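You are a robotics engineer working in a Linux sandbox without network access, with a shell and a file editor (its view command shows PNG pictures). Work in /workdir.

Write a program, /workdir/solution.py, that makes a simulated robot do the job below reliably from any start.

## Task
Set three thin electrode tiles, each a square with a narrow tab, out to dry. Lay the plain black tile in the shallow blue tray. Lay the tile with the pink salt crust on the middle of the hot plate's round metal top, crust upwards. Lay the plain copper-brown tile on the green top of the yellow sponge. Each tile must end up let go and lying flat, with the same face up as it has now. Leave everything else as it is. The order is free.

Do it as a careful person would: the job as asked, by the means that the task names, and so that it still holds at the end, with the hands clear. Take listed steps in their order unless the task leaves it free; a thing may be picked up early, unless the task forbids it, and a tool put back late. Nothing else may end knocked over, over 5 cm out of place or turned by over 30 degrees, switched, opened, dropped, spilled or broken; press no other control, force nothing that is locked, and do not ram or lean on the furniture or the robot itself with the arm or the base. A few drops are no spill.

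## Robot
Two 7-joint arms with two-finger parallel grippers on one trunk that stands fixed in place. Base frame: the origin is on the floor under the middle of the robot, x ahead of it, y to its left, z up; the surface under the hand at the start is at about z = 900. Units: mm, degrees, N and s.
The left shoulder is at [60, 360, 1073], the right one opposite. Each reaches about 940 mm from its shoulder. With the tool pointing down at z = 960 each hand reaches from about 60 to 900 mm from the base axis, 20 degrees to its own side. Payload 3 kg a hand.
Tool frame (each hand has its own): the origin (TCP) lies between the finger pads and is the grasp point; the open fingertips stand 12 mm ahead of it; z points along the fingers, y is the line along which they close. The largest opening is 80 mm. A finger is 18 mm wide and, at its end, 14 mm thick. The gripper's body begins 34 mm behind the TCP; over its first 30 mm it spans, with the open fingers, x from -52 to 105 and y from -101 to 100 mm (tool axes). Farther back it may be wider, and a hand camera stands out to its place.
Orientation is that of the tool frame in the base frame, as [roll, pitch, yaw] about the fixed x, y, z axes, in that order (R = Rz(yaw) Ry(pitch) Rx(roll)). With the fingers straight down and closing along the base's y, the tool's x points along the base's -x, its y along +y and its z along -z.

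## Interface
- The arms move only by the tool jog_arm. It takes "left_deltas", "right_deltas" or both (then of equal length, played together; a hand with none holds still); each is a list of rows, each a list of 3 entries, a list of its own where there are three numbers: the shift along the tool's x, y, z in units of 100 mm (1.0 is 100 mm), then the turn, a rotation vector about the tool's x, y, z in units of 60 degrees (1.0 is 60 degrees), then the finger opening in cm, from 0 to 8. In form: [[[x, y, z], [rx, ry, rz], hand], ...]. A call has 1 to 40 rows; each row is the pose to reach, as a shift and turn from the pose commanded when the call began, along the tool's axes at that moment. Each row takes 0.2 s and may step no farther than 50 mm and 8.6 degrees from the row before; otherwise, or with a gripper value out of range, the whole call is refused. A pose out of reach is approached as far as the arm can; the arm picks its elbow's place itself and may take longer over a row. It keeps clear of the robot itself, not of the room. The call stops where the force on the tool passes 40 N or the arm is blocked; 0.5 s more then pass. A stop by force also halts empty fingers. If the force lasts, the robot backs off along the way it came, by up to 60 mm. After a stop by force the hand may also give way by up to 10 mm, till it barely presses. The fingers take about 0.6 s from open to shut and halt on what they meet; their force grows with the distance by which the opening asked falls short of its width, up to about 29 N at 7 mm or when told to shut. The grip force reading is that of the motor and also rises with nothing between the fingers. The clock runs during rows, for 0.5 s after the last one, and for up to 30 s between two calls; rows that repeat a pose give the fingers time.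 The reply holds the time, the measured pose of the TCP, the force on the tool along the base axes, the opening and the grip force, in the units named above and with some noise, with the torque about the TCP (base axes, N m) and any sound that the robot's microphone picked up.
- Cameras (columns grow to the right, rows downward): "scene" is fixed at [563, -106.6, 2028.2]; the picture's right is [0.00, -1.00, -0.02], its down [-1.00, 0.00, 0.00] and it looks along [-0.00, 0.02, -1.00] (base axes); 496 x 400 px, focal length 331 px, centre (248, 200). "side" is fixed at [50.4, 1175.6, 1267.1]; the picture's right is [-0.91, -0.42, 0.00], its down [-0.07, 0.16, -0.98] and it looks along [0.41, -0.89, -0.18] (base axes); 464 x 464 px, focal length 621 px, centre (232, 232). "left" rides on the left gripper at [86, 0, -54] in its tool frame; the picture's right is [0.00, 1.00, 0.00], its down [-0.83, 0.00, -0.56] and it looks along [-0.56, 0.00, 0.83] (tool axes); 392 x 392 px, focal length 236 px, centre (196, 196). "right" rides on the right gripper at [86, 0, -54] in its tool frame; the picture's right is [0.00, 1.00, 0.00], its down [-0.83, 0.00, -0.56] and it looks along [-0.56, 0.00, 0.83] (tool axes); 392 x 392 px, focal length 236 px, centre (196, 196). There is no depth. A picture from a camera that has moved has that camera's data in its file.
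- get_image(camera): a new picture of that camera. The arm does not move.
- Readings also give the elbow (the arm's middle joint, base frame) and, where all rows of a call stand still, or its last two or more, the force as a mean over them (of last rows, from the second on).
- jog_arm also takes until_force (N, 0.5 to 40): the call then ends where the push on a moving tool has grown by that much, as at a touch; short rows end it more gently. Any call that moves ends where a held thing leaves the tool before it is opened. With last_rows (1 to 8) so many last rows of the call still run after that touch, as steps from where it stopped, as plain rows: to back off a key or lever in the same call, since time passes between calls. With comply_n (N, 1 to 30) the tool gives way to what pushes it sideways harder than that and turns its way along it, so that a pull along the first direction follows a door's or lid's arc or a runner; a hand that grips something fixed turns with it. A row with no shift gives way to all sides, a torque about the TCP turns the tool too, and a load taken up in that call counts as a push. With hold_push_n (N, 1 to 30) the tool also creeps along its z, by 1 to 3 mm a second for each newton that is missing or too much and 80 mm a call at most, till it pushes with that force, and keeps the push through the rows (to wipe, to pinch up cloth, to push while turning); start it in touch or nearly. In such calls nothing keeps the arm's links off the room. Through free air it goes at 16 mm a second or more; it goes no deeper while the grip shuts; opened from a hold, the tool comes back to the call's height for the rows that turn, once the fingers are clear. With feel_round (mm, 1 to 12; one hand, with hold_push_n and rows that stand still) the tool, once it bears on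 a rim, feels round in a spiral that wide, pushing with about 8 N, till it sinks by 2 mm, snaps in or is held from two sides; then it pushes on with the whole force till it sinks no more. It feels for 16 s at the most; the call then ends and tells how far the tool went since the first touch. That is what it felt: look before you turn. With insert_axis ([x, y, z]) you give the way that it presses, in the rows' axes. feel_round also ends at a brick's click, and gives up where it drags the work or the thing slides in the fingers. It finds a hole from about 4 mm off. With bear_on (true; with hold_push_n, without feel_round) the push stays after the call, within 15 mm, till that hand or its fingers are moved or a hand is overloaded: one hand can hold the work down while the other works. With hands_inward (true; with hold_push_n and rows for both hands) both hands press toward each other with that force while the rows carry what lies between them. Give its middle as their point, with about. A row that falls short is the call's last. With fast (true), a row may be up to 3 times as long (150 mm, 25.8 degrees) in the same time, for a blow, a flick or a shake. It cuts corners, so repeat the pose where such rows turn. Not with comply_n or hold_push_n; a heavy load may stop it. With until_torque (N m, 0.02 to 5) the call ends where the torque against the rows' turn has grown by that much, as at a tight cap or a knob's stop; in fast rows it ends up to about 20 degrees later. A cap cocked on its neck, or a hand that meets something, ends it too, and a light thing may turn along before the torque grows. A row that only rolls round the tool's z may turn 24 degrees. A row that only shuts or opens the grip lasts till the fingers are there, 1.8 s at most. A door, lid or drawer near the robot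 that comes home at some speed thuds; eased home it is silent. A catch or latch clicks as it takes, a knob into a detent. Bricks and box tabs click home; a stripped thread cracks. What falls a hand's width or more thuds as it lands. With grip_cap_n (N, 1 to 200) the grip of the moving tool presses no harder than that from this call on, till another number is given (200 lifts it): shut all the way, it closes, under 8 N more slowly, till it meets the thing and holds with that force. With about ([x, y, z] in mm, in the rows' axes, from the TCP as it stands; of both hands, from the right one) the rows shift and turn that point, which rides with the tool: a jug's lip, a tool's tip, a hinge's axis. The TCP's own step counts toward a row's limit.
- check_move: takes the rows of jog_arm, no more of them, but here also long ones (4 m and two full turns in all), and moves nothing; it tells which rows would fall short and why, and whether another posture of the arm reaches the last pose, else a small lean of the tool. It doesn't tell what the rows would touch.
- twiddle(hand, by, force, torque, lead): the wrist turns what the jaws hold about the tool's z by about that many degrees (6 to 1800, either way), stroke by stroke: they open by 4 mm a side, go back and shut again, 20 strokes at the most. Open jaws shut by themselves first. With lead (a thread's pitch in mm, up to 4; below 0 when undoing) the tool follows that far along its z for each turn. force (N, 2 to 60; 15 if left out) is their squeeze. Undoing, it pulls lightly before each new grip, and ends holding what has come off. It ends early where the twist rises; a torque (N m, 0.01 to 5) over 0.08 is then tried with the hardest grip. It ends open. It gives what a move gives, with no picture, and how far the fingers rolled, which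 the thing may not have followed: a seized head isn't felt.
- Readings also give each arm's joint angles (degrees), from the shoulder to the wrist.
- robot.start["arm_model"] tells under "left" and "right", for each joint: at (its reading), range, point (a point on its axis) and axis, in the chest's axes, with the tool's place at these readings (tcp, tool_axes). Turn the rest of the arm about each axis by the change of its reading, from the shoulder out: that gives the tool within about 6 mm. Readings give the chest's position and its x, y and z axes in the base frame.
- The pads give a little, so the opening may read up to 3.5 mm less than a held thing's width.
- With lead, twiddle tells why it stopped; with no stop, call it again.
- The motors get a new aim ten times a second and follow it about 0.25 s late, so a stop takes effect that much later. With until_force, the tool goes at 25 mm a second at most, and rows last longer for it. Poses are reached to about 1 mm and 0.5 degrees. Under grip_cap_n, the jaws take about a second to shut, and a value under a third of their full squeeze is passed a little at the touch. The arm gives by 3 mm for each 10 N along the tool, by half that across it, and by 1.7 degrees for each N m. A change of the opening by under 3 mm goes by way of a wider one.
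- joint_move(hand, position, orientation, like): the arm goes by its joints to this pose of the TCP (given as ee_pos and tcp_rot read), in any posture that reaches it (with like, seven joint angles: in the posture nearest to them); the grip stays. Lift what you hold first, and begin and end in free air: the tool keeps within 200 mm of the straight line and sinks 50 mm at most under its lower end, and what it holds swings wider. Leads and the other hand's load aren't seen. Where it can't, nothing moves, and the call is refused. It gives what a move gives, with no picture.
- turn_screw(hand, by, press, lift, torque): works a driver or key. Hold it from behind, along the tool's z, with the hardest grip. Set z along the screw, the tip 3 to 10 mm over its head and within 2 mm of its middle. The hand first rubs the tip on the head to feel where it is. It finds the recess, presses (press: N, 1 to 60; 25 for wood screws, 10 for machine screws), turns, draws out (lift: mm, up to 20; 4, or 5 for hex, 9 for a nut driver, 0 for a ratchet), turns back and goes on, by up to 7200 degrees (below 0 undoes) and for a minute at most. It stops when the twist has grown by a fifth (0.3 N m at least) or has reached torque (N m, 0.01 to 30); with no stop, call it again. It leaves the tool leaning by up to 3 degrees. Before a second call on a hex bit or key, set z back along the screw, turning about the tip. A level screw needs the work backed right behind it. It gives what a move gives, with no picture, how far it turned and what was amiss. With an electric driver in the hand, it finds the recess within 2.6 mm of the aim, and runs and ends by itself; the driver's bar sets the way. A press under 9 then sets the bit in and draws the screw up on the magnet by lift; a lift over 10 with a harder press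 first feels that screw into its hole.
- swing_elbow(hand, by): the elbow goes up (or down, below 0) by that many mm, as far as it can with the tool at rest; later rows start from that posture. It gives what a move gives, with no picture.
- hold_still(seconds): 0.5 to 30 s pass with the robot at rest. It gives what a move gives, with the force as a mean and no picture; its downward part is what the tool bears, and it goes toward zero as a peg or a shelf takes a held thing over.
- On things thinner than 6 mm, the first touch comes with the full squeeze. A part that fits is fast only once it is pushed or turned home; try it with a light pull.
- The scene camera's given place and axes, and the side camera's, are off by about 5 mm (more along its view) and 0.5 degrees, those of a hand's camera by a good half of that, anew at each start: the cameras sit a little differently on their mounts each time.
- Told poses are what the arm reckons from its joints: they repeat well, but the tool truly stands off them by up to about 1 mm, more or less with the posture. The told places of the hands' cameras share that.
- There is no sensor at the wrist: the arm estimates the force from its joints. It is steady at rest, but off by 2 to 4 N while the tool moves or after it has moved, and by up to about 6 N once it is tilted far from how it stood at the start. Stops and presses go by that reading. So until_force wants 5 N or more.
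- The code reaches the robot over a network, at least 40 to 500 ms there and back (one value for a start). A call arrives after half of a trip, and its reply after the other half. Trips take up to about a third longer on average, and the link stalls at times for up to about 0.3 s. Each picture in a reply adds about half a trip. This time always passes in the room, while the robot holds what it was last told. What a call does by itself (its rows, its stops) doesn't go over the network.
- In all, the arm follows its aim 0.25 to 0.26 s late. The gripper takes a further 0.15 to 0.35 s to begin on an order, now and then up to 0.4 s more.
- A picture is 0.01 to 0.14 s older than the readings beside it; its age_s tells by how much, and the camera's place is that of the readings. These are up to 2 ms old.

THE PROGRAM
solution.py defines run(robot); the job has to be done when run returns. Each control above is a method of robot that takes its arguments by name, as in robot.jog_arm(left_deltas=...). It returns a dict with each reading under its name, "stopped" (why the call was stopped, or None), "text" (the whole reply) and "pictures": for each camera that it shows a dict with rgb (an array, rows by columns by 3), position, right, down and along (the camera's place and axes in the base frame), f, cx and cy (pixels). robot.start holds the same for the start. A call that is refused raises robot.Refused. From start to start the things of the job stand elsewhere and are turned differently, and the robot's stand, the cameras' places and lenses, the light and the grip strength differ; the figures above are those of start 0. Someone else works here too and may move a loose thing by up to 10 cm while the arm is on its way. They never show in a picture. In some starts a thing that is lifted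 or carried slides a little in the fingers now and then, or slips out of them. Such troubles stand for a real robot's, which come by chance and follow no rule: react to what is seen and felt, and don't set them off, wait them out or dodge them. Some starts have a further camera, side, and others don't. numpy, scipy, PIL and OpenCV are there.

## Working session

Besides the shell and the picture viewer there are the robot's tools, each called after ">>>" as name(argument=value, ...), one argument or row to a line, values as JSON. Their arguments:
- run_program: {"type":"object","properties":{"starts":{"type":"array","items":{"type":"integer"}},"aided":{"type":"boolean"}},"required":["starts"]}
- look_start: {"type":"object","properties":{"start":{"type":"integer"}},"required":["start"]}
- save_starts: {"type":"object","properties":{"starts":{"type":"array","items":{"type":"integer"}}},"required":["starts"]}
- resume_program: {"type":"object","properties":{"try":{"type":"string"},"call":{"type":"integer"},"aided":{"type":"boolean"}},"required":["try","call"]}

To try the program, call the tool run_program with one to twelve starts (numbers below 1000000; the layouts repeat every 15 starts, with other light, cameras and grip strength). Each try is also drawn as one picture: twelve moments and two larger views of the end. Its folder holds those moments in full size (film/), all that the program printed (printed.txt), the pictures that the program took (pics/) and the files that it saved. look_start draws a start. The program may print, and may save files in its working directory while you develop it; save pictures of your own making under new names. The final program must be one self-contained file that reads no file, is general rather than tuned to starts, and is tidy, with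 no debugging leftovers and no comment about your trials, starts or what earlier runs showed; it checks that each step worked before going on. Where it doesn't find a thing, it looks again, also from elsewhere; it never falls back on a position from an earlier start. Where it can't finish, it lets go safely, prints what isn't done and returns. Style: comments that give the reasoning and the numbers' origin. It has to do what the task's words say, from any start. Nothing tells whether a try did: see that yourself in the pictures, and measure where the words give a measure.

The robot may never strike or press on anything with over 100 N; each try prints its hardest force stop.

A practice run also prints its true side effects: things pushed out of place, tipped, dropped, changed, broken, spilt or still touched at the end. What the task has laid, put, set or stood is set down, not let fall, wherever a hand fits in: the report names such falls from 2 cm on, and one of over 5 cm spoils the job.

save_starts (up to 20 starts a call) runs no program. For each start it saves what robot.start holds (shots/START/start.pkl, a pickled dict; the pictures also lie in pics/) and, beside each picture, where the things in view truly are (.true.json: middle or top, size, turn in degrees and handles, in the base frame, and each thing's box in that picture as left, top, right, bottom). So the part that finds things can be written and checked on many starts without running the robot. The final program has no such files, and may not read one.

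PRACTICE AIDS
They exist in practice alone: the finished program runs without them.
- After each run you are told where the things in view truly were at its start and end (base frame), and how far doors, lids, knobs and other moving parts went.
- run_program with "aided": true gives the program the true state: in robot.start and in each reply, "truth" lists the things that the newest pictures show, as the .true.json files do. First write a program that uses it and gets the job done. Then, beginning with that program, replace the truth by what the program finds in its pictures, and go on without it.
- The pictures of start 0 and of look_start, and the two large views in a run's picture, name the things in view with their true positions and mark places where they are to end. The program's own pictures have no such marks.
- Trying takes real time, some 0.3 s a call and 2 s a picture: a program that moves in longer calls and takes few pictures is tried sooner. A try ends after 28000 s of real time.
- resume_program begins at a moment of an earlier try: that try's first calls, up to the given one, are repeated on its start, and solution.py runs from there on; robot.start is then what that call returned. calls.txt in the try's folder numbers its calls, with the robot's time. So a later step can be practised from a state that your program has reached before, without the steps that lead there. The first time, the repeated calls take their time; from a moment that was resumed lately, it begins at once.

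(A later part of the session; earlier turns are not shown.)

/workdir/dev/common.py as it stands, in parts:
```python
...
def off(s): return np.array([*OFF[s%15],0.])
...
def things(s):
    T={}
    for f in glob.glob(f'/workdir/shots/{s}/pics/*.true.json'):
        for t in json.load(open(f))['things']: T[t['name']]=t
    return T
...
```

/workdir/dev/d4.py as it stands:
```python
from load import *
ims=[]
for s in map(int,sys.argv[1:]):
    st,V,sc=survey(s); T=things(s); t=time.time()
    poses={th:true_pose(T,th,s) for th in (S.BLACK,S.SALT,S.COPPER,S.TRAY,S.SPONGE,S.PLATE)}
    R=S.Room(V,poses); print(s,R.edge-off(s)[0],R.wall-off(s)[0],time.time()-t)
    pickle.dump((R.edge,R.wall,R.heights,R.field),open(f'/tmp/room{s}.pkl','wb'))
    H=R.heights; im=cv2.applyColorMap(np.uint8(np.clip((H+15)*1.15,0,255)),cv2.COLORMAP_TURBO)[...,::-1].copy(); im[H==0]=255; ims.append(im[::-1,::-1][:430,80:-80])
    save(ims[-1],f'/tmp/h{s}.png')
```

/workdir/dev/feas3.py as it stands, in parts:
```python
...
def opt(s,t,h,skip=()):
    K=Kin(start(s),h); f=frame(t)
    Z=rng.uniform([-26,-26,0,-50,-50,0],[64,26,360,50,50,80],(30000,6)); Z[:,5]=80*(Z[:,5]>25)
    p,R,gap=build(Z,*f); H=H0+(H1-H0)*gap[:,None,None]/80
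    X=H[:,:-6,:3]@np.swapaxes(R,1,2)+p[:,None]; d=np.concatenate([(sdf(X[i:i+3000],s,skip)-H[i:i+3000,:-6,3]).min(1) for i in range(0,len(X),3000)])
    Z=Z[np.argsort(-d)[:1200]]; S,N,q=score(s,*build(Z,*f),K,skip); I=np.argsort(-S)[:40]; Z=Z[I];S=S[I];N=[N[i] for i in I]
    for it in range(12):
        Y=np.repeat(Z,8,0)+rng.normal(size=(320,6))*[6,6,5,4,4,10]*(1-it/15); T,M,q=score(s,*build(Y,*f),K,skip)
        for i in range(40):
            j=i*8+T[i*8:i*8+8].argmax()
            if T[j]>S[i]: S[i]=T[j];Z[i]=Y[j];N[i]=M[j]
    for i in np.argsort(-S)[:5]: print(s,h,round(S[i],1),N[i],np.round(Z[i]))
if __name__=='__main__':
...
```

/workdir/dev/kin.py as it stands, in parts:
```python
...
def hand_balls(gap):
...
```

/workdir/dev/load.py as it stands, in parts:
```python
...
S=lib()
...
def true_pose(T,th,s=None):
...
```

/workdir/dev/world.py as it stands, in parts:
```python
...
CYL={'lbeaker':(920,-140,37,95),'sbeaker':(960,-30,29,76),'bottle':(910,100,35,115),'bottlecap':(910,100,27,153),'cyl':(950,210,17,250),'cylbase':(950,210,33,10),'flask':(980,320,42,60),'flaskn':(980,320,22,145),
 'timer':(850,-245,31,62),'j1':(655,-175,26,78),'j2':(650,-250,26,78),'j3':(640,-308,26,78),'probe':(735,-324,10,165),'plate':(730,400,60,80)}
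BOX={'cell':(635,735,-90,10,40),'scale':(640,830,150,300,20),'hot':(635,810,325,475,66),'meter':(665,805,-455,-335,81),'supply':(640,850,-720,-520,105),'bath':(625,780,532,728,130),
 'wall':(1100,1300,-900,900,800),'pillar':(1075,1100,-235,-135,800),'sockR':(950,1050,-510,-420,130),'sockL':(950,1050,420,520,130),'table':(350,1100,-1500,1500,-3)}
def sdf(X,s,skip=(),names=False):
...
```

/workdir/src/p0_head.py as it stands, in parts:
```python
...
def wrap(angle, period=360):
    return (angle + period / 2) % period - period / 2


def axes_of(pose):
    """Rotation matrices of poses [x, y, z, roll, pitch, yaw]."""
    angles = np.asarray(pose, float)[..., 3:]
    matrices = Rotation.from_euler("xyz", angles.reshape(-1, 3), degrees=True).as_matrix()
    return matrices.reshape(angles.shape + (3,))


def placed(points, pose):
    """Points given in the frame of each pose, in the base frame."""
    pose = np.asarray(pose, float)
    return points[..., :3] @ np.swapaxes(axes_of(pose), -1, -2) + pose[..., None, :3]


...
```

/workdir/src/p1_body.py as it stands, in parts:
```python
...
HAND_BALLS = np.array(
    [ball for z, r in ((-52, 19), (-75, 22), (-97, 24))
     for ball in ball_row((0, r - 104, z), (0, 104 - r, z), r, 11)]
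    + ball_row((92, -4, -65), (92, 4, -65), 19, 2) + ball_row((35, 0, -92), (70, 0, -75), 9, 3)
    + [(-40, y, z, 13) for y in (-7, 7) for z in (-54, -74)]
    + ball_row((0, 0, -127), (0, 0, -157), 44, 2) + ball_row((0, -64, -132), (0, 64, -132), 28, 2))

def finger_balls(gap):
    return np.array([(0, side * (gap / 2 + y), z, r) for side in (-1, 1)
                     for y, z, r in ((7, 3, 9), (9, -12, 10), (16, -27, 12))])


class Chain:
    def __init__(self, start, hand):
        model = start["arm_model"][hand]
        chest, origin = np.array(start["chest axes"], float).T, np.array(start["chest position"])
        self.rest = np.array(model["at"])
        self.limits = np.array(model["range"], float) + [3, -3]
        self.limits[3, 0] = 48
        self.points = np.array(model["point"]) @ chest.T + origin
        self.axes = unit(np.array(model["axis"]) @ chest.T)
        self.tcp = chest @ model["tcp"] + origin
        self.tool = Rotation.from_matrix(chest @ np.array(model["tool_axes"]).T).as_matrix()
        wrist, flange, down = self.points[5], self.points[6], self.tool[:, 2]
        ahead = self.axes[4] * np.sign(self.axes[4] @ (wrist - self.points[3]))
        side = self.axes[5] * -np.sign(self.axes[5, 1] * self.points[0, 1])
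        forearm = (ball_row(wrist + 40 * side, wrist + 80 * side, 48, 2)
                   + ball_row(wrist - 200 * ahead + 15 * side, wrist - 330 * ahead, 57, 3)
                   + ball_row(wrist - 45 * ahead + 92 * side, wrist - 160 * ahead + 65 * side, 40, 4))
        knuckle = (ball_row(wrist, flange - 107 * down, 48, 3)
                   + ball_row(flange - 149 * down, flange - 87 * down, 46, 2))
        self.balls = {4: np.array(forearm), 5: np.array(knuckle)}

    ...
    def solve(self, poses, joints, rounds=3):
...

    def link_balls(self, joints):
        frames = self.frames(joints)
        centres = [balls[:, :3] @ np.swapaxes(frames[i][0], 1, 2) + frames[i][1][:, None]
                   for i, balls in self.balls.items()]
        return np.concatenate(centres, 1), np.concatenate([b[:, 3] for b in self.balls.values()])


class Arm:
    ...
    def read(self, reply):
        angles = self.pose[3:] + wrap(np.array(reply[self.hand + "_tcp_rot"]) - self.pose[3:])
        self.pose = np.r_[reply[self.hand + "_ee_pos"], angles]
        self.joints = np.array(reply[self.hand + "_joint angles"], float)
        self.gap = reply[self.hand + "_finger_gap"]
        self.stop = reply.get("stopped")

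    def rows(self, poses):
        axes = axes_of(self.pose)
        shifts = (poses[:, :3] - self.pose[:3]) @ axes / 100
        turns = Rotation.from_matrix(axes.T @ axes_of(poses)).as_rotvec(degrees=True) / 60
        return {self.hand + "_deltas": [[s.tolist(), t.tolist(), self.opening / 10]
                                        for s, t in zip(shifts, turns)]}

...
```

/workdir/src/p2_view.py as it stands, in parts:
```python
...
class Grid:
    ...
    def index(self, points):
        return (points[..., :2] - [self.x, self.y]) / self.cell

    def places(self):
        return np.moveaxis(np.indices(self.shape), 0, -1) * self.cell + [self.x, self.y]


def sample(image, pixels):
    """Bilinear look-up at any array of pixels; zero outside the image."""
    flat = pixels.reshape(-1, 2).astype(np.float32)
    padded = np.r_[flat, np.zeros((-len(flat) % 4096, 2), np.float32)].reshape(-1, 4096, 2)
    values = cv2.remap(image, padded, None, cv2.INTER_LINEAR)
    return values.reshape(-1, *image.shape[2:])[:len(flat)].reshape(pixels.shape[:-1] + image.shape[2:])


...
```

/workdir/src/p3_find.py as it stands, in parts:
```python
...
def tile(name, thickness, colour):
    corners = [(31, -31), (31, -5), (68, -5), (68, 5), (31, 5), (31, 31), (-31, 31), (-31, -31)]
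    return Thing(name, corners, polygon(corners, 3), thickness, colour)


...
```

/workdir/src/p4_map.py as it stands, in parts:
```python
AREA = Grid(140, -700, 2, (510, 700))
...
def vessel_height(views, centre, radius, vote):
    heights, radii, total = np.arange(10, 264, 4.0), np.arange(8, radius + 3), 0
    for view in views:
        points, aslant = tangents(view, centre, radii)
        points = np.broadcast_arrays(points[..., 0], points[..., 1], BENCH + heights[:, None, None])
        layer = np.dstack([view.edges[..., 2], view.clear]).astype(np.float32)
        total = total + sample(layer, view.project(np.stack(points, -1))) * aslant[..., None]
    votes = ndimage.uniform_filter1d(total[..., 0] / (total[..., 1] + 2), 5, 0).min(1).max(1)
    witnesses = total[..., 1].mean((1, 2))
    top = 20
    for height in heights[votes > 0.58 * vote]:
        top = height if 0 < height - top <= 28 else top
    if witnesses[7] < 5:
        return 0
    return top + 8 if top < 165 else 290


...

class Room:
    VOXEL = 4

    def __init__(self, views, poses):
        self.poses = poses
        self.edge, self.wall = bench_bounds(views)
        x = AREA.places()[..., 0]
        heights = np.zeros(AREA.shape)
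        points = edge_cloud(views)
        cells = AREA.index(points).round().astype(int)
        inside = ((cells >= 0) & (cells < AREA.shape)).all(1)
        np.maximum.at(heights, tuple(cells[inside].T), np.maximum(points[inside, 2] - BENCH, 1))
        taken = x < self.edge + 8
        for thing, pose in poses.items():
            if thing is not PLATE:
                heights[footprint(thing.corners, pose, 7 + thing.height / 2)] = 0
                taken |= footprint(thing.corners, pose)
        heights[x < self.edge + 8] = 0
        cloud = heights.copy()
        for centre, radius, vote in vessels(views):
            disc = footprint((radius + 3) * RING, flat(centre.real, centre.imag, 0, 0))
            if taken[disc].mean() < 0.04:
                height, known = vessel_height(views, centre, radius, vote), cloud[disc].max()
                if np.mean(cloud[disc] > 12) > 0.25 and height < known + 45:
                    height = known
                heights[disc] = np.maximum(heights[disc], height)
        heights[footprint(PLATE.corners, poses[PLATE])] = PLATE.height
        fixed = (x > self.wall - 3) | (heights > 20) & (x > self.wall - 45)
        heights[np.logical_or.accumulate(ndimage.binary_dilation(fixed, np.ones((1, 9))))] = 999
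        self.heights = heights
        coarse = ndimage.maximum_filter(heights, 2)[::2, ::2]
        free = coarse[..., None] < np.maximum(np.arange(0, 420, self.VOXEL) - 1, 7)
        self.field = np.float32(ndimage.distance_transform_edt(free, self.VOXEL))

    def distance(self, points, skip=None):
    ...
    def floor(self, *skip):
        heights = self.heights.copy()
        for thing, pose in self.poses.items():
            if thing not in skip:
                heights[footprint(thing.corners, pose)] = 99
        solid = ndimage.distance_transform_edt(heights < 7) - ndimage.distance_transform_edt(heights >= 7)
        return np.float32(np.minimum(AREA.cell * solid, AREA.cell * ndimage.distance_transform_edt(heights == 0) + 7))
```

View /tmp/a.png

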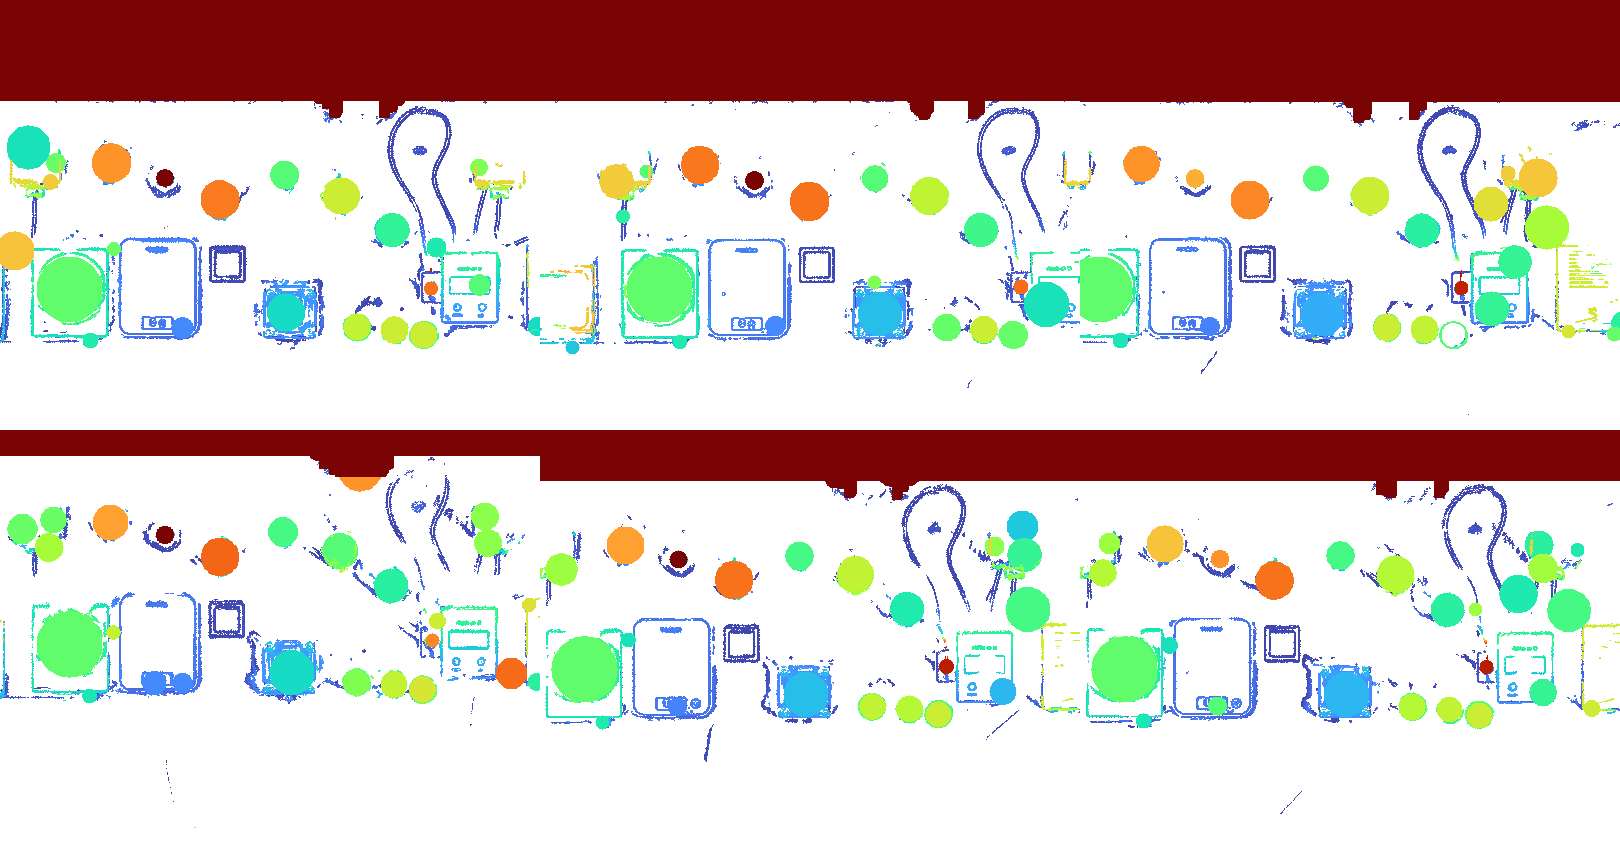

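```bash
cd /workdir/src; python - <<'E'
s=open('p4_map.py').read()
s=s.replace("return top + 8 if top < 165 else 290","return 290 if top > min(165, 7 * radius) else top + 8")
s=s.replace("7 + thing.height / 2","8 + 0.6 * thing.height")
s=s.replace("""        heights[np.logical_or.accumulate(ndimage.binary_dilation(fixed, np.ones((1, 9))))] = 999
""","""        heights[ndimage.grey_closing(np.logical_or.accumulate(fixed), (1, 55))] = 999
""")
open('p4_map.py','w').write(s)
s=open('p1_body.py').read()
s=s.replace('''def finger_balls(gap):
    return np.array([(0, side * (gap / 2 + y), z, r) for side in (-1, 1)
                     for y, z, r in ((7, 3, 9), (9, -12, 10), (16, -27, 12))])
''','''def hand_balls(opening):
    return np.r_[HAND_BALLS, [(0, side * (opening / 2 + y), z, r) for side in (-1, 1)
                              for y, z, r in ((7, 3, 9), (9, -12, 10), (16, -27, 12))]]
''')
s=s.replace('''    def link_balls(self''','''    def reach(self, poses):
        joints = np.tile(self.rest, (len(poses), 1))
        for share in np.linspace(0, 1, 9)[1:]:
            joints, _ = self.solve(self.home + share * (poses - self.home), joints, 1)
        return self.solve(poses, joints, 5)

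    def link_balls(self''')
s=s.replace('''        wrist, flange, down =''','''        self.home = np.r_[self.tcp, 180 + wrap(Rotation.from_matrix(self.tool).as_euler("xyz", degrees=True) - [180, 0, 180]) - [0, 180, 0]]
        wrist, flange, down =''')
s=s.replace('''    def rows(self''','''    def unwound(self, poses):
        middle = 180 - 70 * self.side
        return np.concatenate([poses[..., :5], middle + wrap(poses[..., 5:] - middle)], -1)

    def rows(self''')
open('p1_body.py','w').write(s)
E
cat > p5_plan.py <<'E'


CHANCE = np.random.default_rng(0)


def evolve(score, low, high, count=3000):
    low, high = np.array(low, float), np.array(high, float)
    trials = CHANCE.uniform(low, high, (count, len(low)))
    values = score(trials)
    for spread in 0.12 * 0.85 ** np.arange(14):
        best = np.argsort(-values)[:count // 60]
        children = np.repeat(trials[best], 8, 0)
        children += CHANCE.normal(0, spread, children.shape) * (high - low) * (CHANCE.random(children.shape) < 0.5)
        children = np.clip(children, low, high)
        trials, values = np.r_[trials[best], children], np.r_[values[best], score(children)]
    return trials[values.argmax()], values.max()


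def compose(pose, hold):
    """The hand's pose in the base frame from its pose (the hold) in the frame of a flat thing."""
    pose, hold = np.broadcast_arrays(pose, hold)
    shift = (hold[..., 0] + 1j * hold[..., 1]) * np.exp(1j * np.radians(pose[..., 5]))
    return pose + np.concatenate([np.stack([shift.real, shift.imag], -1), hold[..., 2:]], -1)


def touching(x, y, z, lean, pitch, yaw, opening):
    """Holds that put the lowest part of the fingertips at x, y, z."""
    hold = np.stack(np.broadcast_arrays(x, y, z, 180 + lean, pitch, yaw), -1).astype(float)
    axes = axes_of(hold)
    tip = np.concatenate([-np.tanh(40 * axes[..., 2, :2]) * [9, opening / 2 + 14], 12 + 0 * hold[..., :1]], -1)
    hold[..., :3] -= (axes @ tip[..., None])[..., 0]
    return hold


def room_for(arm, room, poses, balls, skip=None, least=0):
    """Clearance of hand and forearm over each row of poses; out of reach counts as a collision."""
    clearance = room.clearance(poses, balls, skip).min(-1)
    hopeful = clearance > least
    if hopeful.any():
        joints, miss = arm.chain.reach(poses[hopeful].reshape(-1, 6))
        centres, radii = arm.chain.link_balls(joints)
        links = np.minimum((room.distance(centres) - radii).min(1), 100 - 150 * np.sqrt(miss))
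        clearance[hopeful] = np.minimum(clearance[hopeful], links.reshape(hopeful.sum(), -1).min(1).clip(-5))
    return clearance


@dataclass
class Grip:
    spots: list      # x, y on the tile and the hand's yaw
    width: float
    opening: float
    tilt: float

    def holds(self, tile, choice, tilt):
        x, y, yaw = np.array(self.spots)[(choice * len(self.spots)).astype(int) % len(self.spots)].T
        return touching(x, y, -tile.height, 0, tilt * self.tilt, yaw, 0)


BY_TAB = Grip([(52, 0, 0), (52, 0, 180)], 10, 26, 0)
BY_TAB_TILTED = Grip(list(product((48, 57), [0], (0, 180))), 10, 26, 42)
BY_SIDES = Grip(list(product((-16, 0, 16), [0], (0, 180))) + list(product([0], (-19, 19), (90, 270))), 62, 80, 42)


def grip_worth(arm, room, tile, poses, grip, choice, tilt):
    hands = arm.unwound(compose(poses, grip.holds(tile, choice, tilt)))
    return np.minimum(room_for(arm, room, hands[:, None], hand_balls(grip.opening)), 25) - 3 * np.abs(tilt)


def plan_slide(arm, room, thing, low, high, worth, opening, lean, ignore=()):
    start, floor = room.poses[thing], room.floor(thing, *ignore)
    share = np.linspace(0, 1, 9)[:, None]
    spot = (26, 26) if lean else (0, 0)

    def unpack(trials):
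        goal = start + np.insert(trials[:, :3], [2, 2, 2], 0, 1)
        bend = np.pad(trials[:, 3:5], ((0, 0), (0, 4)))
        track = start + share * (goal - start)[:, None] + 4 * share * (1 - share) * bend[:, None]
        x, y, roll, pitch, yaw = trials[:, 5:10].T
        hold = touching(x, y, 0, roll, pitch, yaw - start[5], opening)
        return track, hold

    def score(trials):
        track, hold = unpack(trials)
        rim = sample(floor, AREA.index(placed(thing.outline[::2] * [1, 1, 0, 0], track[:, 1:]))[..., ::-1])
        value = np.minimum(rim.min((1, 2)) + 6, 25)
        value = np.minimum(value, track[:, 1:, 0].min(1) - room.edge + 8)
        length = np.linalg.norm(np.diff(track[..., :2], axis=1), axis=-1).sum(1)
        if lean:
            value -= np.maximum(0, np.abs(trials[:, 2]) - 0.5 * length)
        ok = value > 0
        if ok.any():
            value[ok] = np.minimum(value[ok], worth(track[ok, -1], trials[ok, 10:].T))
        ok = value > 0
        if ok.any():
            hands = compose(track[ok, ::2], hold[ok, None])
            value[ok] = np.minimum(value[ok], room_for(arm, room, hands, hand_balls(opening), thing))
        return value - length / 100 - np.abs(trials[:, 2]) / 100 - np.abs(trials[:, 7:9]).sum(1) / 50

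    middle = 180 - 70 * arm.side
    limits = np.array([90, 90, *spot, lean, lean])
    best, value = evolve(score, [*low[:3], *-limits, middle - 170, *low[3:]],
                         [*high[:3], *limits, middle + 170, *high[3:]], 12000 if lean else 3000)
    track, hold = unpack(best[None])
    return value, track[0], hold[0], best
E
cd ../dev; python d4.py 1 6 14 & python d4.py 0 11 7; wait
cat > plib.py <<'E'
from load import *
import world
from common import start
class Rob:
    def __init__(s,st): s.start=st
def setup(s,like=None):
    T=things(s); poses={th:true_pose(T,th,s) for th in (S.BLACK,S.SALT,S.COPPER,S.TRAY,S.SPONGE,S.PLATE)}
    R=S.Room.__new__(S.Room); R.poses=poses; R.edge,R.wall,R.heights,R.field=pickle.load(open(f'/tmp/room{s}.pkl','rb'))
    return R,{h:S.Arm(Rob(start(s)),h) for h in S.HANDS}
def true_clear(arm,s,poses,opening):
    poses=np.atleast_2d(poses); B=S.hand_balls(opening); D,N=world.sdf(S.placed(B,poses),s,('table',),True); D=(D-B[:,3:4]).min((0,1))
    q,m=arm.chain.reach(poses); c,r=arm.chain.link_balls(q); D=np.minimum(D,(world.sdf(c,s,('table',),True)[0]-r[:,None]).min((0,1)))
    return '%.0f %s'%(D.min(),N[D.argmin()])
E
cat > d5.py <<'E'
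from plib import *
for s in map(int,sys.argv[1:]):
    R,A=setup(s); p=R.poses[S.BLACK]
    for h,a in A.items():
        txt=''
        for g in (S.BY_TAB,S.BY_TAB_TILTED,S.BY_SIDES):
            b,v=S.evolve(lambda t:S.grip_worth(a,R,S.BLACK,p,g,*t.T),[0,-1],[1,1],600); hd=a.unwound(S.compose(p,g.holds(S.BLACK,*b)))
            txt+=' | %.0f (true %s) p%.0f y%.0f'%(v,true_clear(a,s,hd,g.opening),hd[4],hd[5])
        print(s,h,txt)
E
time python d5.py 0 7 11 1 6 14
```

```text
0 354.0 1110.0 22.656514406204224
11 354.0 1110.0 22.136804580688477
7 354.0 1110.0 22.15131139755249
1 354.0 1110.0 23.119848489761353
6 354.0 1110.0 21.8355131149292
14 354.0 1108.0 22.072583198547363
0 left  | -5 (true -41 j1) p0 y58 | -0 (true -37 j1) p-1 y58 | 9 (true 8 cell) p-25 y-32
0 right  | 3 (true 6 cell) p0 y238 | 4 (true 6 cell) p-2 y238 | 12 (true 18 cell) p-42 y328
7 left  | -5 (true 9 timer) p0 y62 | 10 (true 9 cell) p-15 y242 | 9 (true 14 timer) p-11 y-28
7 right  | 8 (true 9 timer) p0 y242 | 11 (true 9 cell) p-0 y242 | 10 (true 13 timer) p-10 y332
11 left  | 5 (true 5 cell) p0 y80 | 6 (true 5 cell) p-4 y260 | 22 (true 22 cell) p-2 y170
11 right  | -5 (true 5 cell) p0 y260 | 6 (true 5 cell) p12 y260 | 25 (true 25 cell) p-4 y170
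1 left  | -27 (true -56 cell) p0 y74 | -24 (true -58 cell) p-0 y74 | -14 (true -39 cell) p-12 y-16
1 right  | -27 (true -50 lbeaker) p0 y254 | -24 (true -72 lbeaker) p0 y74 | -14 (true -29 lbeaker) p-12 y344
6 left  | -28 (true -67 wall) p0 y-61 | -26 (true -79 cell) p-21 y-61 | -1 (true -33 scale) p-11 y209
6 right  | -28 (true -67 wall) p0 y299 | -26 (true -57 wall) p-21 y299 | -1 (true -25 cell) p-11 y209
14 left  | -6 (true -48 bottlecap) p0 y32 | -0 (true -59 bottle) p1 y212 | -1 (true -61 bottle) p12 y212
14 right  | -6 (true -56 cell) p0 y392 | -0 (true -70 cell) p1 y212 | -1 (true -64 cell) p12 y212
real	0m4.346s
user	0m4.406s
sys	0m0.124s
```

```bash
cd /workdir/dev; cat > d6.py <<'E'
from plib import *
np.set_printoptions(suppress=True,linewidth=200)
for s in map(int,sys.argv[1:]):
    R,A=setup(s); p=R.poses[S.BLACK]; hard=s in(1,6,14)
    for h,a in A.items():
        if (s,h) in ((1,'left'),): continue
        for gn,op,lean in ((('BY_SIDES',80,50),('BY_SIDES',0,50),('BY_TAB_TILTED',80,50)) if hard else (('BY_TAB',30,0),)):
            g=getattr(S,gn); t=time.time()
            v,tr,hold,b=S.plan_slide(a,R,S.BLACK,[-150,-220,-90,0,-1],[100,220,90,1,1],lambda P,e:S.grip_worth(a,R,S.BLACK,P,g,*e),op,lean)
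            hd=a.unwound(S.compose(tr[-1],g.holds(S.BLACK,*b[10:])))
            print(s,h,gn,op,'%.0f'%v,b[:10].round(),'press',true_clear(a,s,S.compose(tr,hold),op),'grip',true_clear(a,s,hd,g.opening),hd[4:].round(),'%.0fs'%(time.time()-t))
E
python d6.py 0 7 11 1 > /tmp/o1 & python d6.py 6 14 >/tmp/o2; wait; cat /tmp/o1 /tmp/o2
```

```text
0 left BY_TAB 30 -1 [-65.  18.  -1.  14.  -0.   0.   0.   0.   0.  61.] press -68 cell grip -38 cell [  0. 237.] 0s
0 right BY_TAB 30 -0 [ 12.  16. -12.   0.   3.   0.   0.   0.   0. 157.] press -5 cell grip 5 cell [  0. 406.] 1s
7 left BY_TAB 30 -1 [ 45. -33. -19. -11.  17.   0.   0.   0.   0.  97.] press -65 j1 grip -54 j1 [ 0. 43.] 0s
7 right BY_TAB 30 6 [ 40. 115.  -9.  46.  66.   0.   0.   0.   0. 385.] press 5 timer grip 6 cell [  0. 233.] 2s
11 left BY_TAB 30 21 [ -0.  45.  -1.   0.  -2.   0.   0.   0.   0. 170.] press 21 cell grip 19 cell [ 0. 79.] 2s
11 right BY_TAB 30 19 [  7. -73.  29.   2.   4.   0.   0.   0.   0. 124.] press 15 cell grip 14 cell [  0. 109.] 2s
1 right BY_SIDES 80 -1 [18. -8.  6. 27.  1. -4.  2.  5.  0. 83.] press -40 lbeaker grip -42 lbeaker [  4. 170.] 1s
1 right BY_SIDES 0 -1 [ 38.  12.   4.  -8.  -6. -24.  -5.   1.  -3. 102.] press -42 lbeaker grip -89 wall [ 26. 348.] 1s
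1 right BY_TAB_TILTED 80 -1 [-22.  33.   5.   7. -10. -22.  13.   1.   2. 348.] press -39 lbeaker grip -40 cell [-21. 259.] 1s
6 left BY_SIDES 80 -0 [ 21.  10.   8.  -7.  -4.  -1.  21.   1.   4. 189.] press -51 wall grip -68 bottlecap [-40. -53.] 1s
6 left BY_SIDES 0 -0 [ 23.  -3.   1.   5.  -2.  24.  15.  -0.   0. 134.] press -77 wall grip -53 wall [ 13. 120.] 1s
6 left BY_TAB_TILTED 80 -0 [ 23. -13.  -0.  -4.  -0. -10. -10.  -1.   1. 162.] press -39 bottle grip -93 wall [ -6. -61.] 1s
6 right BY_SIDES 80 -1 [ 24. -18.  -2.  -1.   2. -17.   4. -17.   2. 255.] press -47 wall grip -90 wall [ 42. 297.] 1s
6 right BY_SIDES 0 -1 [ 27.  10. -15. -10.  -5.   2.  -4.   0.  -2. 275.] press -76 wall grip -118 wall [ 28. 374.] 1s
6 right BY_TAB_TILTED 80 -0 [ 23.  13.   2.  -6.  -1.   9. -26.   3.   0. 328.] press -77 wall grip -91 wall [  2. 121.] 1s
14 left BY_SIDES 80 -0 [ 23.  -8.  -0.  -4.   8.  24.  -1.   0.  -0. 101.] press -62 bottle grip -72 bottle [ -4. 212.] 1s
14 left BY_SIDES 0 -0 [ 25. -20. -10.  -3.   4. -16.  26.  -1.   1.  38.] press -98 wall grip -84 wall [ 38. -68.] 1s
14 left BY_TAB_TILTED 80 -0 [ 23.  10.  -2. -11.  -3.   8. -10.   0.   2. 187.] press -67 bottle grip -77 scale [42. 30.] 1s
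14 right BY_SIDES 80 -1 [ 25. -19. -12.   7.  -8. -26.   6.  -2.  -0.  86.] press -128 wall grip -68 cell [-32. 380.] 1s
14 right BY_SIDES 0 -0 [ 23.  14.  -1.  -8.  -1. -14.  -5.   0.  -3. 172.] press -76 cell grip -89 cell [ -2. 121.] 1s
14 right BY_TAB_TILTED 80 -0 [ 24. -16.  -6.  -4.   8. -21. -18.  -1.   1.  86.] press -107 wall grip -62 cell [ -8. 386.] 1s
```

```bash
cd /workdir/src; python - <<'E'
s=open('p5_plan.py').read()
a=s.index('def evolve'); b=s.index('def compose')
s=s[:a]+'''def evolve(score, low, high, count=2000):
    low, high = np.array(low, float), np.array(high, float)
    trials = CHANCE.uniform(low, high, (count, len(low)))
    values = score(trials)
    for fade in 0.9 ** np.arange(24):
        best = np.argsort(-values)[:int(2 + count / 40 * fade ** 1.3)]
        trials, values = trials[best], values[best]
        shape = (len(best), int(8 / fade ** 0.7), len(low))
        steps = CHANCE.normal(0, 0.16 * fade, shape) * (CHANCE.random(shape) < max(0.3, 1.5 / len(low)))
        children = np.clip(trials[:, None] + steps * (high - low), low, high)
        scores = score(children.reshape(-1, len(low))).reshape(shape[:2])
        better = scores.max(1) > values
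        trials[better] = children[better, scores[better].argmax(1)]
        values = np.maximum(values, scores.max(1))
    return trials[values.argmax()], values.max()


'''+s[b:]
a=s.index('def room_for'); b=s.index('@dataclass')
s=s[:a]+'''def room_for(arm, room, poses, balls, skip=None):
    """Clearance of hand and forearm at each pose; out of reach counts as a collision."""
    joints, miss = arm.chain.reach(poses.reshape(-1, 6))
    centres, radii = arm.chain.link_balls(joints)
    links = np.minimum((room.distance(centres) - radii).min(1), 100 - 80 * np.minimum(miss, 1) - 2 * miss)
    return np.minimum(room.clearance(poses, balls, skip), links.reshape(poses.shape[:-1]))


def soft(clearances):
    """The least clearance, lowered a little by the others so that a search feels them all."""
    clearances = np.minimum(clearances, 25)
    return 0.8 * clearances.min(-1) + 0.2 * clearances.mean(-1)


'''+s[b:]
s=s.replace("room_for(arm, room, hands[:, None], hand_balls(grip.opening))","room_for(arm, room, hands, hand_balls(grip.opening))")
a=s.index("        value = np.minimum(rim.min"); b=s.index("    middle = 180")
s=s[:a]+'''        length = np.linalg.norm(np.diff(track[..., :2], axis=1), axis=-1).sum(1)
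        hands = compose(track[:, ::2], hold[:, None])
        value = soft(np.c_[rim.min((1, 2)) + 6, track[:, 1:, 0].min(1) - room.edge + 8,
                           worth(track[:, -1], trials[:, 10:].T), room.clearance(hands, hand_balls(opening), thing).min(1),
                           room_for(arm, room, hands[:, ::4], hand_balls(opening), thing)])
        if lean:
            value -= np.maximum(0, np.abs(trials[:, 2]) - 0.5 * length)
        return value - length / 100 - np.abs(trials[:, 2]) / 100 - np.abs(trials[:, 7:9]).sum(1) / 50

'''+s[b:]
s=s.replace("12000 if lean else 3000","6000 if lean else 1500")
open('p5_plan.py','w').write(s)
s=open('p4_map.py').read()
s=s.replace("""        self.field = np.float32(ndimage.distance_transform_edt(free, self.VOXEL))
""","""        self.field = self.VOXEL * signed_distance(free)
""").replace("""        solid = ndimage.distance_transform_edt(heights < 7) - ndimage.distance_transform_edt(heights >= 7)
        return np.float32(np.minimum(AREA.cell * solid, AREA.cell * ndimage.distance_transform_edt(heights == 0) + 7))
""","""        return np.minimum(AREA.cell * signed_distance(heights < 7), AREA.cell * signed_distance(heights == 0) + 9)
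""").replace("class Room:","""def signed_distance(free):
    return np.float32(ndimage.distance_transform_edt(free) - (ndimage.distance_transform_edt(~free) - 1).clip(0))


class Room:""")
open('p4_map.py','w').write(s)
E
cd ../dev; cat >> plib.py <<'E'
def true_room(s):
    T=things(s); poses={th:true_pose(T,th,s) for th in (S.BLACK,S.SALT,S.COPPER,S.TRAY,S.SPONGE,S.PLATE)}
    R=S.Room.__new__(S.Room); R.poses=poses; o=off(s); R.edge,R.wall=354+o[0],1110+o[0]
    P=S.AREA.places()-o[:2]; H=np.zeros(S.AREA.shape)
    for x,y,r,h in world.CYL.values(): m=np.hypot(P[...,0]-x,P[...,1]-y)<r; H[m]=np.maximum(H[m],h)
    for n,(x0,x1,y0,y1,h) in world.BOX.items():
        m=(P[...,0]>=x0)&(P[...,0]<=x1)&(P[...,1]>=y0)&(P[...,1]<=y1); H[m]=np.maximum(H[m],h)
    R.heights=H; return fieldify(R),{h:S.Arm(Rob(start(s)),h) for h in S.HANDS}
def fieldify(R):
    free=S.ndimage.maximum_filter(R.heights,2)[::2,::2,None]<np.maximum(np.arange(0,420,4)-1,7); R.field=4*S.signed_distance(free); return R
E
sed -i "s/'wall':(1100/'wall':(1110/; s/'pillar':(1075,1100/'pillar':(1075,1110/" world.py
sed -i 's/R,A=setup(s); p=R.poses\[S.BLACK\]; hard/R,A=true_room(s); p=R.poses[S.BLACK]; hard/' d6.py
python d6.py 0 7 11 1 > /tmp/o1 & python d6.py 6 14 >/tmp/o2; wait; cat /tmp/o1 /tmp/o2
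```

```text
0 left BY_TAB 30 -609 [-21. 175.   8.  -8.  49.   0.   0.   0.   0. -38.] press -74 cell grip 22 cell [ 0. 66.] 2s
0 right BY_TAB 30 -118 [-14.  -3.   7.  -1.   0.   0.   0.   0.   0. 115.] press 20 sbeaker grip 13 cell [  0. 245.] 2s
7 left BY_TAB 30 -112 [ 16.  46.   2.   4.   5.   0.   0.   0.   0. 233.] press -11 j2 grip 4 cell [  0. 244.] 2s
7 right BY_TAB 30 15 [  5.  -1.   5.   0.   0.   0.   0.   0.   0. 388.] press 14 timer grip 15 cell [  0. 247.] 2s
11 left BY_TAB 30 24 [  0.  53.  -1.  -0. -14.   0.   0.   0.   0.  18.] press 23 sbeaker grip 25 cell [ 0. 79.] 2s
11 right BY_TAB 30 20 [  6. -79.  32.   4.  18.   0.   0.   0.   0. 130.] press 20 cell grip 20 cell [  0. 112.] 2s
1 right BY_SIDES 80 14 [ -70. -110.   55.   -9.  -39.  -26.  -16.   14.   10.  180.] press 12 pillar grip 26 pillar [-25. 129.] 6s
1 right BY_SIDES 0 11 [   3. -109.  -27.    9.   21.  -12.   -5.  -24.   10.  193.] press 9 pillar grip 13 pillar [-20. 317.] 6s
1 right BY_TAB_TILTED 80 8 [ -74. -125.   -9.   30.   26.  -20.   17.   -4.   -2.  338.] press 5 pillar grip 7 lbeaker [  4. 245.] 6s
6 left BY_SIDES 80 -26 [-150.   65.   26.  -21.  -66.  -26.  -26.   47.  -37.  -54.] press -27 bottle grip -15 bottle [-32. -35.] 7s
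6 left BY_SIDES 0 -29 [  9. 168. -21.  50.  35.   4. -19.  22.  47. 182.] press -56 scale grip -21 cyl [-36.   8.] 7s
6 left BY_TAB_TILTED 80 -30 [-150.   -6.   -4.  -47.   -7.  -12.  -10.   26.   49.  189.] press -36 bottle grip -16 sbeaker [ 31. 115.] 7s
6 right BY_SIDES 80 -7 [ -19. -220.  -57.    3.  -88.   25.   -8.   30.   25.  224.] press -20 pillar grip -5 pillar [ 37. 242.] 6s
6 right BY_SIDES 0 -7 [-122.   -3.   37.  -57.   17.  -24.  -13.   25.   22.  264.] press -17 sbeaker grip -4 bottle [  6. 246.] 6s
6 right BY_TAB_TILTED 80 -7 [ -16. -166.  -43.   -0.  -12.    2.  -17.  -19.   24.  197.] press -8 sbeaker grip -2 wall [-39.  76.] 6s
14 left BY_SIDES 80 -4 [-42. -74. -18.   6.  -8.   2. -26.  22.  11. 201.] press -4 bottlecap grip -2 sbeaker [ 20. 194.] 6s
14 left BY_SIDES 0 -2 [-18.   5.  -3.  13.   8. -11. -26.   3.  16. 160.] press -21 bottlecap grip -3 bottlecap [-15.  29.] 6s
14 left BY_TAB_TILTED 80 -5 [-150. -168.   -5.  -70.  -22.   13.    8.    9.   17.  123.] press -42 bottle grip 6 lbeaker [-18.  27.] 6s
14 right BY_SIDES 80 -62 [  -5. -163.   16.   11.    9.   26.   26.  -50.   50.  186.] press -78 lbeaker grip -21 lbeaker [ 41. 228.] 6s
14 right BY_SIDES 0 -83 [-141. -108.  -30.   -7.   33.   26.    6.  -38.   50.  181.] press -75 cell grip -5 bottle [-34. 362.] 6s
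14 right BY_TAB_TILTED 80 -62 [-121.  -63.  -15.    4.   -5.   26.   18.   -5.   50.  235.] press -59 cell grip 20 lbeaker [ 27. 197.] 6s
```

```bash
cd /workdir/dev; cat > d5.py <<'E'
from plib import *
for s in map(int,sys.argv[1:]):
    R,A=true_room(s); p=R.poses[S.BLACK]; txt=''
    for g in (S.BY_TAB,S.BY_TAB_TILTED,S.BY_SIDES):
        r=[]
        for h,a in A.items():
            b,v=S.evolve(lambda t:S.grip_worth(a,R,S.BLACK,p,g,*t.T),[0,-1],[1,1],400); hd=a.unwound(S.compose(p,g.holds(S.BLACK,*b)))
            r.append((v,' | %s %.0f (%s) p%.0f y%.0f q4=%.0f'%(h[0],v,true_clear(a,s,hd,g.opening),hd[4],hd[5],a.chain.reach(hd[None])[0][0,3])))
        txt+=max(r)[1]
    print(s,txt)
E
python d5.py 0 2 3 4 5 7 > /tmp/o1 & python d5.py 8 9 10 11 12 13 >/tmp/o2; wait; cat /tmp/o1 /tmp/o2; sed -i 's/np.argsort(-S)\[:5\]/np.argsort(-S)[:3]/' feas3.py; python feas3.py
```

```text
0  | r 6 (6 cell) p0 y238 q4=65 | r 8 (7 cell) p8 y238 q4=73 | r 20 (20 cell) p-1 y148 q4=48
2  | l -164 (3 bottle) p0 y182 q4=48 | r 23 (25 sbeaker) p-24 y362 q4=58 | l 25 (25 cell) p-4 y182 q4=64
3  | l -176 (5 cell) p0 y97 q4=48 | l 5 (6 cell) p10 y97 q4=48 | r 20 (21 cell) p-1 y187 q4=51
4  | r -36 (-37 lbeaker) p0 y275 q4=65 | r -12 (-10 lbeaker) p29 y95 q4=48 | r 25 (25 cell) p-4 y185 q4=65
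5  | r -11 (5 cell) p0 y107 q4=48 | r 5 (6 cell) p5 y287 q4=48 | r 22 (24 cell) p-20 y377 q4=72
7  | r 8 (9 timer) p0 y242 q4=89 | r 10 (10 cell) p-1 y242 q4=88 | r 15 (14 timer) p-11 y332 q4=102
8  | r 22 (21 sbeaker) p0 y349 q4=88 | l 25 (25 cell) p-4 y169 q4=59 | r 24 (24 sbeaker) p-21 y349 q4=94
9  | r 0 (0 lbeaker) p0 y260 q4=88 | l 4 (5 cell) p-15 y260 q4=80 | r 25 (25 cell) p-4 y170 q4=69
10  | l 18 (18 cell) p0 y192 q4=77 | l 25 (25 cell) p-4 y192 q4=73 | l 25 (25 cell) p-4 y192 q4=53
11  | l 5 (5 cell) p0 y260 q4=61 | r 5 (6 cell) p5 y260 q4=48 | l 25 (25 cell) p-4 y170 q4=59
12  | r -172 (-5 bottle) p0 y392 q4=48 | r 16 (18 lbeaker) p8 y212 q4=49 | r 25 (25 lbeaker) p0 y392 q4=72
13  | r 4 (4 sbeaker) p0 y256 q4=48 | r 10 (11 lbeaker) p-1 y256 q4=50 | l 23 (22 bottle) p-25 y-14 q4=80
1 right 20.9 pillar [-38. -15. 325.   5.  -0.  74.]
1 right 19.8 lbeaker [-29.  12. 335.   1.  -0.  83.]
1 right 18.7 pillar [-26.  10. 335.  -9.  -0.  83.]
6 right 10.1 sbeaker [ 38. -18. 149. -22. -41.  92.]
6 right 10.0 table [ 29.  16. 147. -14. -47.  91.]
6 right 9.7 sbeaker [ 39. -29. 149. -21. -41. 106.]
6 left -22.5 sbeaker [-24. -39. 143. -40.   0.  84.]
6 left -23.2 sbeaker [-56. -26. 257. -12.  56.  38.]
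6 left -24.7 sbeaker [-26. -26. 260.   3.  44. -12.]
14 left 13.5 bottlecap [ 56.  -5. 194.   3.  28.  86.]
14 left 13.3 bottle [ 56. -11. 194.   3.  27.  95.]
14 left 13.1 bottle [ 59. -15. 194.   4.  29.  96.]
14 right -47.4 table [ 68.  -4. 300. -11.  53.  65.]
14 right -48.0 table [ 66.  18. 299. -11.  46. -13.]
14 right -50.2 table [ 67. -21. 300.  -8.  49.   7.]
```

```bash
cd /workdir/dev; cat > d7.py <<'E'
from plib import *
s=int(sys.argv[1]); R,A=true_room(s); o=off(s); fl=R.floor(S.BLACK)
ys=np.arange(180,-260,-25); print(s,'    ',' '.join('%4d'%y for y in ys))
for x in range(1065,900,-20):
    row=[]
    for y in ys:
        if S.sample(fl,S.AREA.index(np.array([[x,y]])+o[:2])[:,::-1])[0]<31: row.append('   .'); continue
        best=(-99,'')
        for h,a in A.items():
            t=S.CHANCE.uniform([0,-1,0],[1,1,360],(1500,3)); P=np.zeros((1500,6)); P[:,:3]=[x+o[0],y+o[1],903]; P[:,5]=t[:,2]
            for g in (S.BY_SIDES,S.BY_TAB_TILTED):
                rim=S.sample(fl,S.AREA.index(S.placed(S.BLACK.outline[::2]*[1,1,0,0],P))[...,::-1]).min(1)
                hd=a.unwound(S.compose(P,g.holds(S.BLACK,t[:,0],t[:,1]))); B=S.hand_balls(g.opening); c=np.where(rim>2,R.clearance(hd,B),-99); i=np.argsort(-c)[:250]
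                v=np.minimum(c[i],S.room_for(a,R,hd[i],B)).max(); best=max(best,(v,h[0].upper() if g is S.BY_SIDES else h[0]))
        row.append('%3d%s'%best if best[0]>0 else '   -')
    print('%6d'%x,' '.join(row))
E
python d7.py 6 > /tmp/o1 & python d7.py 14 >/tmp/o2; wait; cat /tmp/o1 /tmp/o2
```

```text
6       180  155  130  105   80   55   30    5  -20  -45  -70  -95 -120 -145 -170 -195 -220 -245
  1065    -    -    -    -    -    -    -    -    -    -    -   1R    .    .    .    .    .    .
  1045    -    -    -    -    -    -    -    -    -    -   4R   5R   0R    -    -    -    -  21r
  1025    -    -    -    -    -    -    -    -    -    -   2R   4r   2R   2R  10r  16r  23r  29r
  1005    .    -    -    -    -    -    -    .    .    .    -   1r   4r   5r   9r  13r  17R  24R
   985    .    -    -    -    -    -    -    .    .    .    .    -    -    .   8r  15r  16r  28R
   965    .    .    .    .    .    -    -    .    .    .    .    .    .    .    .   9r  18R  36R
   945    .    .    .    .    .    .  18r    .    .    .    .    .    .    .    .    .  27r  34R
   925    .    .    .    .    .    .  20l    .    .    .    .    .    .    .    .    .  34r  36r
   905    .    .    .    .    .    .  22r  14r    .    .  18l    .    .    .    .    .    .    .
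14       180  155  130  105   80   55   30    5  -20  -45  -70  -95 -120 -145 -170 -195 -220 -245
  1065    -    -    -   0l   1l    -    -    -    -    -    -    -    .    .    .    .    .    .
  1045    -    -   0l   5l   5l   6l    -    -    -    -    -    -    -    -    -    -    -  17r
  1025    -   1l   0l   3L   3L    -    -    -    -    -    -    -    -    -  10r  16r  23r  29r
  1005    .   3L   4L   4L   3L    -   0l    .    .    .    -    -    -   5r   9r  13r  17R  24R
   985    .    -   3L   2l   1L   2L    -    .    .    .    .    -    -    .   8r  15r  16r  28R
   965    .    .    .    .    .    -    -    .    .    .    .    .    .    .    .   9r  17r  36R
   945    .    .    .    .    .    .  18r    .    .    .    .    .    .    .    .    .  27r  34R
   925    .    .    .    .    .    .  20l    .    .    .    .    .    .    .    .    .  34r  36r
   905    .    .    .    .    .    .  22r  14r    .    .  18l    .    .    .    .    .    .    .
```

```bash
cd /workdir/dev; cat > d8.py <<'E'
from plib import *
s=int(sys.argv[1]); R,A=true_room(s); o=off(s); fl=R.floor(S.BLACK)
ys=np.arange(140,-260,-20); print(s,'    ',' '.join('%4d'%y for y in ys)); B=S.hand_balls(80); out={}
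for x in range(1080,890,-20):
    row=[]
    for y in ys:
        if S.sample(fl,S.AREA.index(np.array([[x,y]])+o[:2])[:,::-1])[0]<8: row.append('   .'); continue
        best=(-99,'',0)
        t=S.CHANCE.uniform([-55,-55,0],[55,55,360],(5000,3)); hd=S.touching(x+o[0],y+o[1],903,*t.T,80); c=R.clearance(hd,B); i=np.argsort(-c)[:400]
        for h,a in A.items():
            v=S.room_for(a,R,a.unwound(hd[i]),B); best=max(best,(v.max(),h[0],tuple(t[i[v.argmax()]].round())))
        row.append('%3d%s'%best[:2] if best[0]>0 else '   -'); out[x,y]=best
    print('%6d'%x,' '.join(row))
for k in ((1060,0),(1040,0),(1020,0),(1040,-40),(1020,-40),(1020,-80),(1020,-120),(1000,60),(980,40),(960,40),(940,20),(1000,20)): print(k,out[k][1],np.array(out[k][2]),end='; ')
E
python d8.py 6 > /tmp/o1 & python d8.py 14 >/tmp/o2; wait; cat /tmp/o1; echo; cat /tmp/o2
```

```text
6       140  120  100   80   60   40   20    0  -20  -40  -60  -80 -100 -120 -140 -160 -180 -200 -220 -240
  1080    -    -    -    -    -    -   1r    -   1r   3r   4r    -   2r    -    .    .    .    .    .    .
  1060    -    -    -    -   0r   2r   7r   3r   2r   3r   2r   2r   3r   2r    -   1r   4r   8r   8r  11r
  1040    -    -    -    -   1r   1r   0r   3r   0r   5r   4r   1r   2r   3r   2r   9r  14r  17r  23r  24r
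  1020    -    -   1r   5r   8r   4r   6r   2r   0r   5r   7r   7r   9r   8r   7r   7r  14r  23r  22r  32r
  1000    -    -   1r   5r  10r   4r   4r    -    -    -   7r  11r   5r   6r   6r   5r  19r  25r  32r  37r
   980    -    -    -   2r   8r  12r   5r    .    .    .    .   0r    -   2r   5r   9r  12r  19r  30r  38r
   960    -    -    -   2r   4r   3r   3r    .    .    .    .   1r    -    -    .    -   7r  17r  27r  35r
   940    -    .    .    .   1r   3r   6r    .    .    .    .   0r    -    .    .    .   2r  15r  20r  31r
   920    .    .    .    .    .   4l   8r  11r   9r   9r  12r   9r    .    .    .    .    .  10r  16r  23r
   900    .    .    .    .    .  14l  20r  21l  20r  22r  24r  16r   3r    .    .    .   0r   8r  10r  12r
(1060, 0) r [-37.  27. 163.]; (1040, 0) r [-45.  11. 159.]; (1020, 0) r [ 37.   2. 249.]; (1040, -40) r [-46.  25. 189.]; (1020, -40) r [-48.  -2. 168.]; (1020, -80) r [-31.  16. 178.]; (1020, -120) r [-31.  -2. 150.]; (1000, 60) r [ 39.  10. 291.]; (980, 40) r [-25.  -1. 103.]; (960, 40) r [ 19.   1. 288.]; (940, 20) r [ -8. -12. 294.]; (1000, 20) r [ 34.   4. 264.]; 
14       140  120  100   80   60   40   20    0  -20  -40  -60  -80 -100 -120 -140 -160 -180 -200 -220 -240
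  1080    -    -    -    -    -    -    -    -    -    -    -    -    -    -    .    .    .    .    .    .
  1060    -   2l    -    -    -    -    -   0l    -    -    -    -    -    -    -   0r   6r   8r   8r  12r
  1040   2l    -    -    -   1l    -    -   2l    -    -    -    -    -    -   1r   4r  14r  19r  23r  24r
  1020    -   1l   1l   2l   1l   2l   2l   0l    -    -    -    -   0l    -    -   5r  13r  23r  22r  32r
  1000   2l   6l   7l   7l   9l   8l   2l    -    -    -    -    -    -    -   2r   3r   6r  25r  32r  37r
   980   6l   8l   7l   5l   8l   8l   5l    .    .    .    .    -    -    -   2r   9r   8r  17r  28r  28r
   960   3l    -    -    -   5l   5l   3l    .    .    .    .   1l    -    -    .    -   7r  15r  21r  25r
   940    -    .    .    .   0r   3r   6l    .    .    .    .   1l    -    .    .    .   2r  15r  20r  31r
   920    .    .    .    .    .   4l   8l  11l   9r   9r  12r   9l    .    .    .    .    .  10r  16r  23r
   900    .    .    .    .    .  14l  20l  21l  20r  22r  24r  16r   3l    .    .    .    -   8r  10r  12r
(1060, 0) l [ 17. -34.   7.]; (1040, 0) l [ 35.  18. 235.]; (1020, 0) l [ 31.  13. 230.]; (1040, -40) l [ 49.  14. 217.]; (1020, -40) l [ 43.  16. 194.]; (1020, -80) l [-46.  -0.  90.]; (1020, -120) r [-51. -12. 138.]; (1000, 60) l [-33. -12. 111.]; (980, 40) l [-21.  -5. 108.]; (960, 40) l [-10.   8. 104.]; (940, 20) l [ 12. -11. 271.]; (1000, 20) l [ 30.  11. 254.]; 
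```

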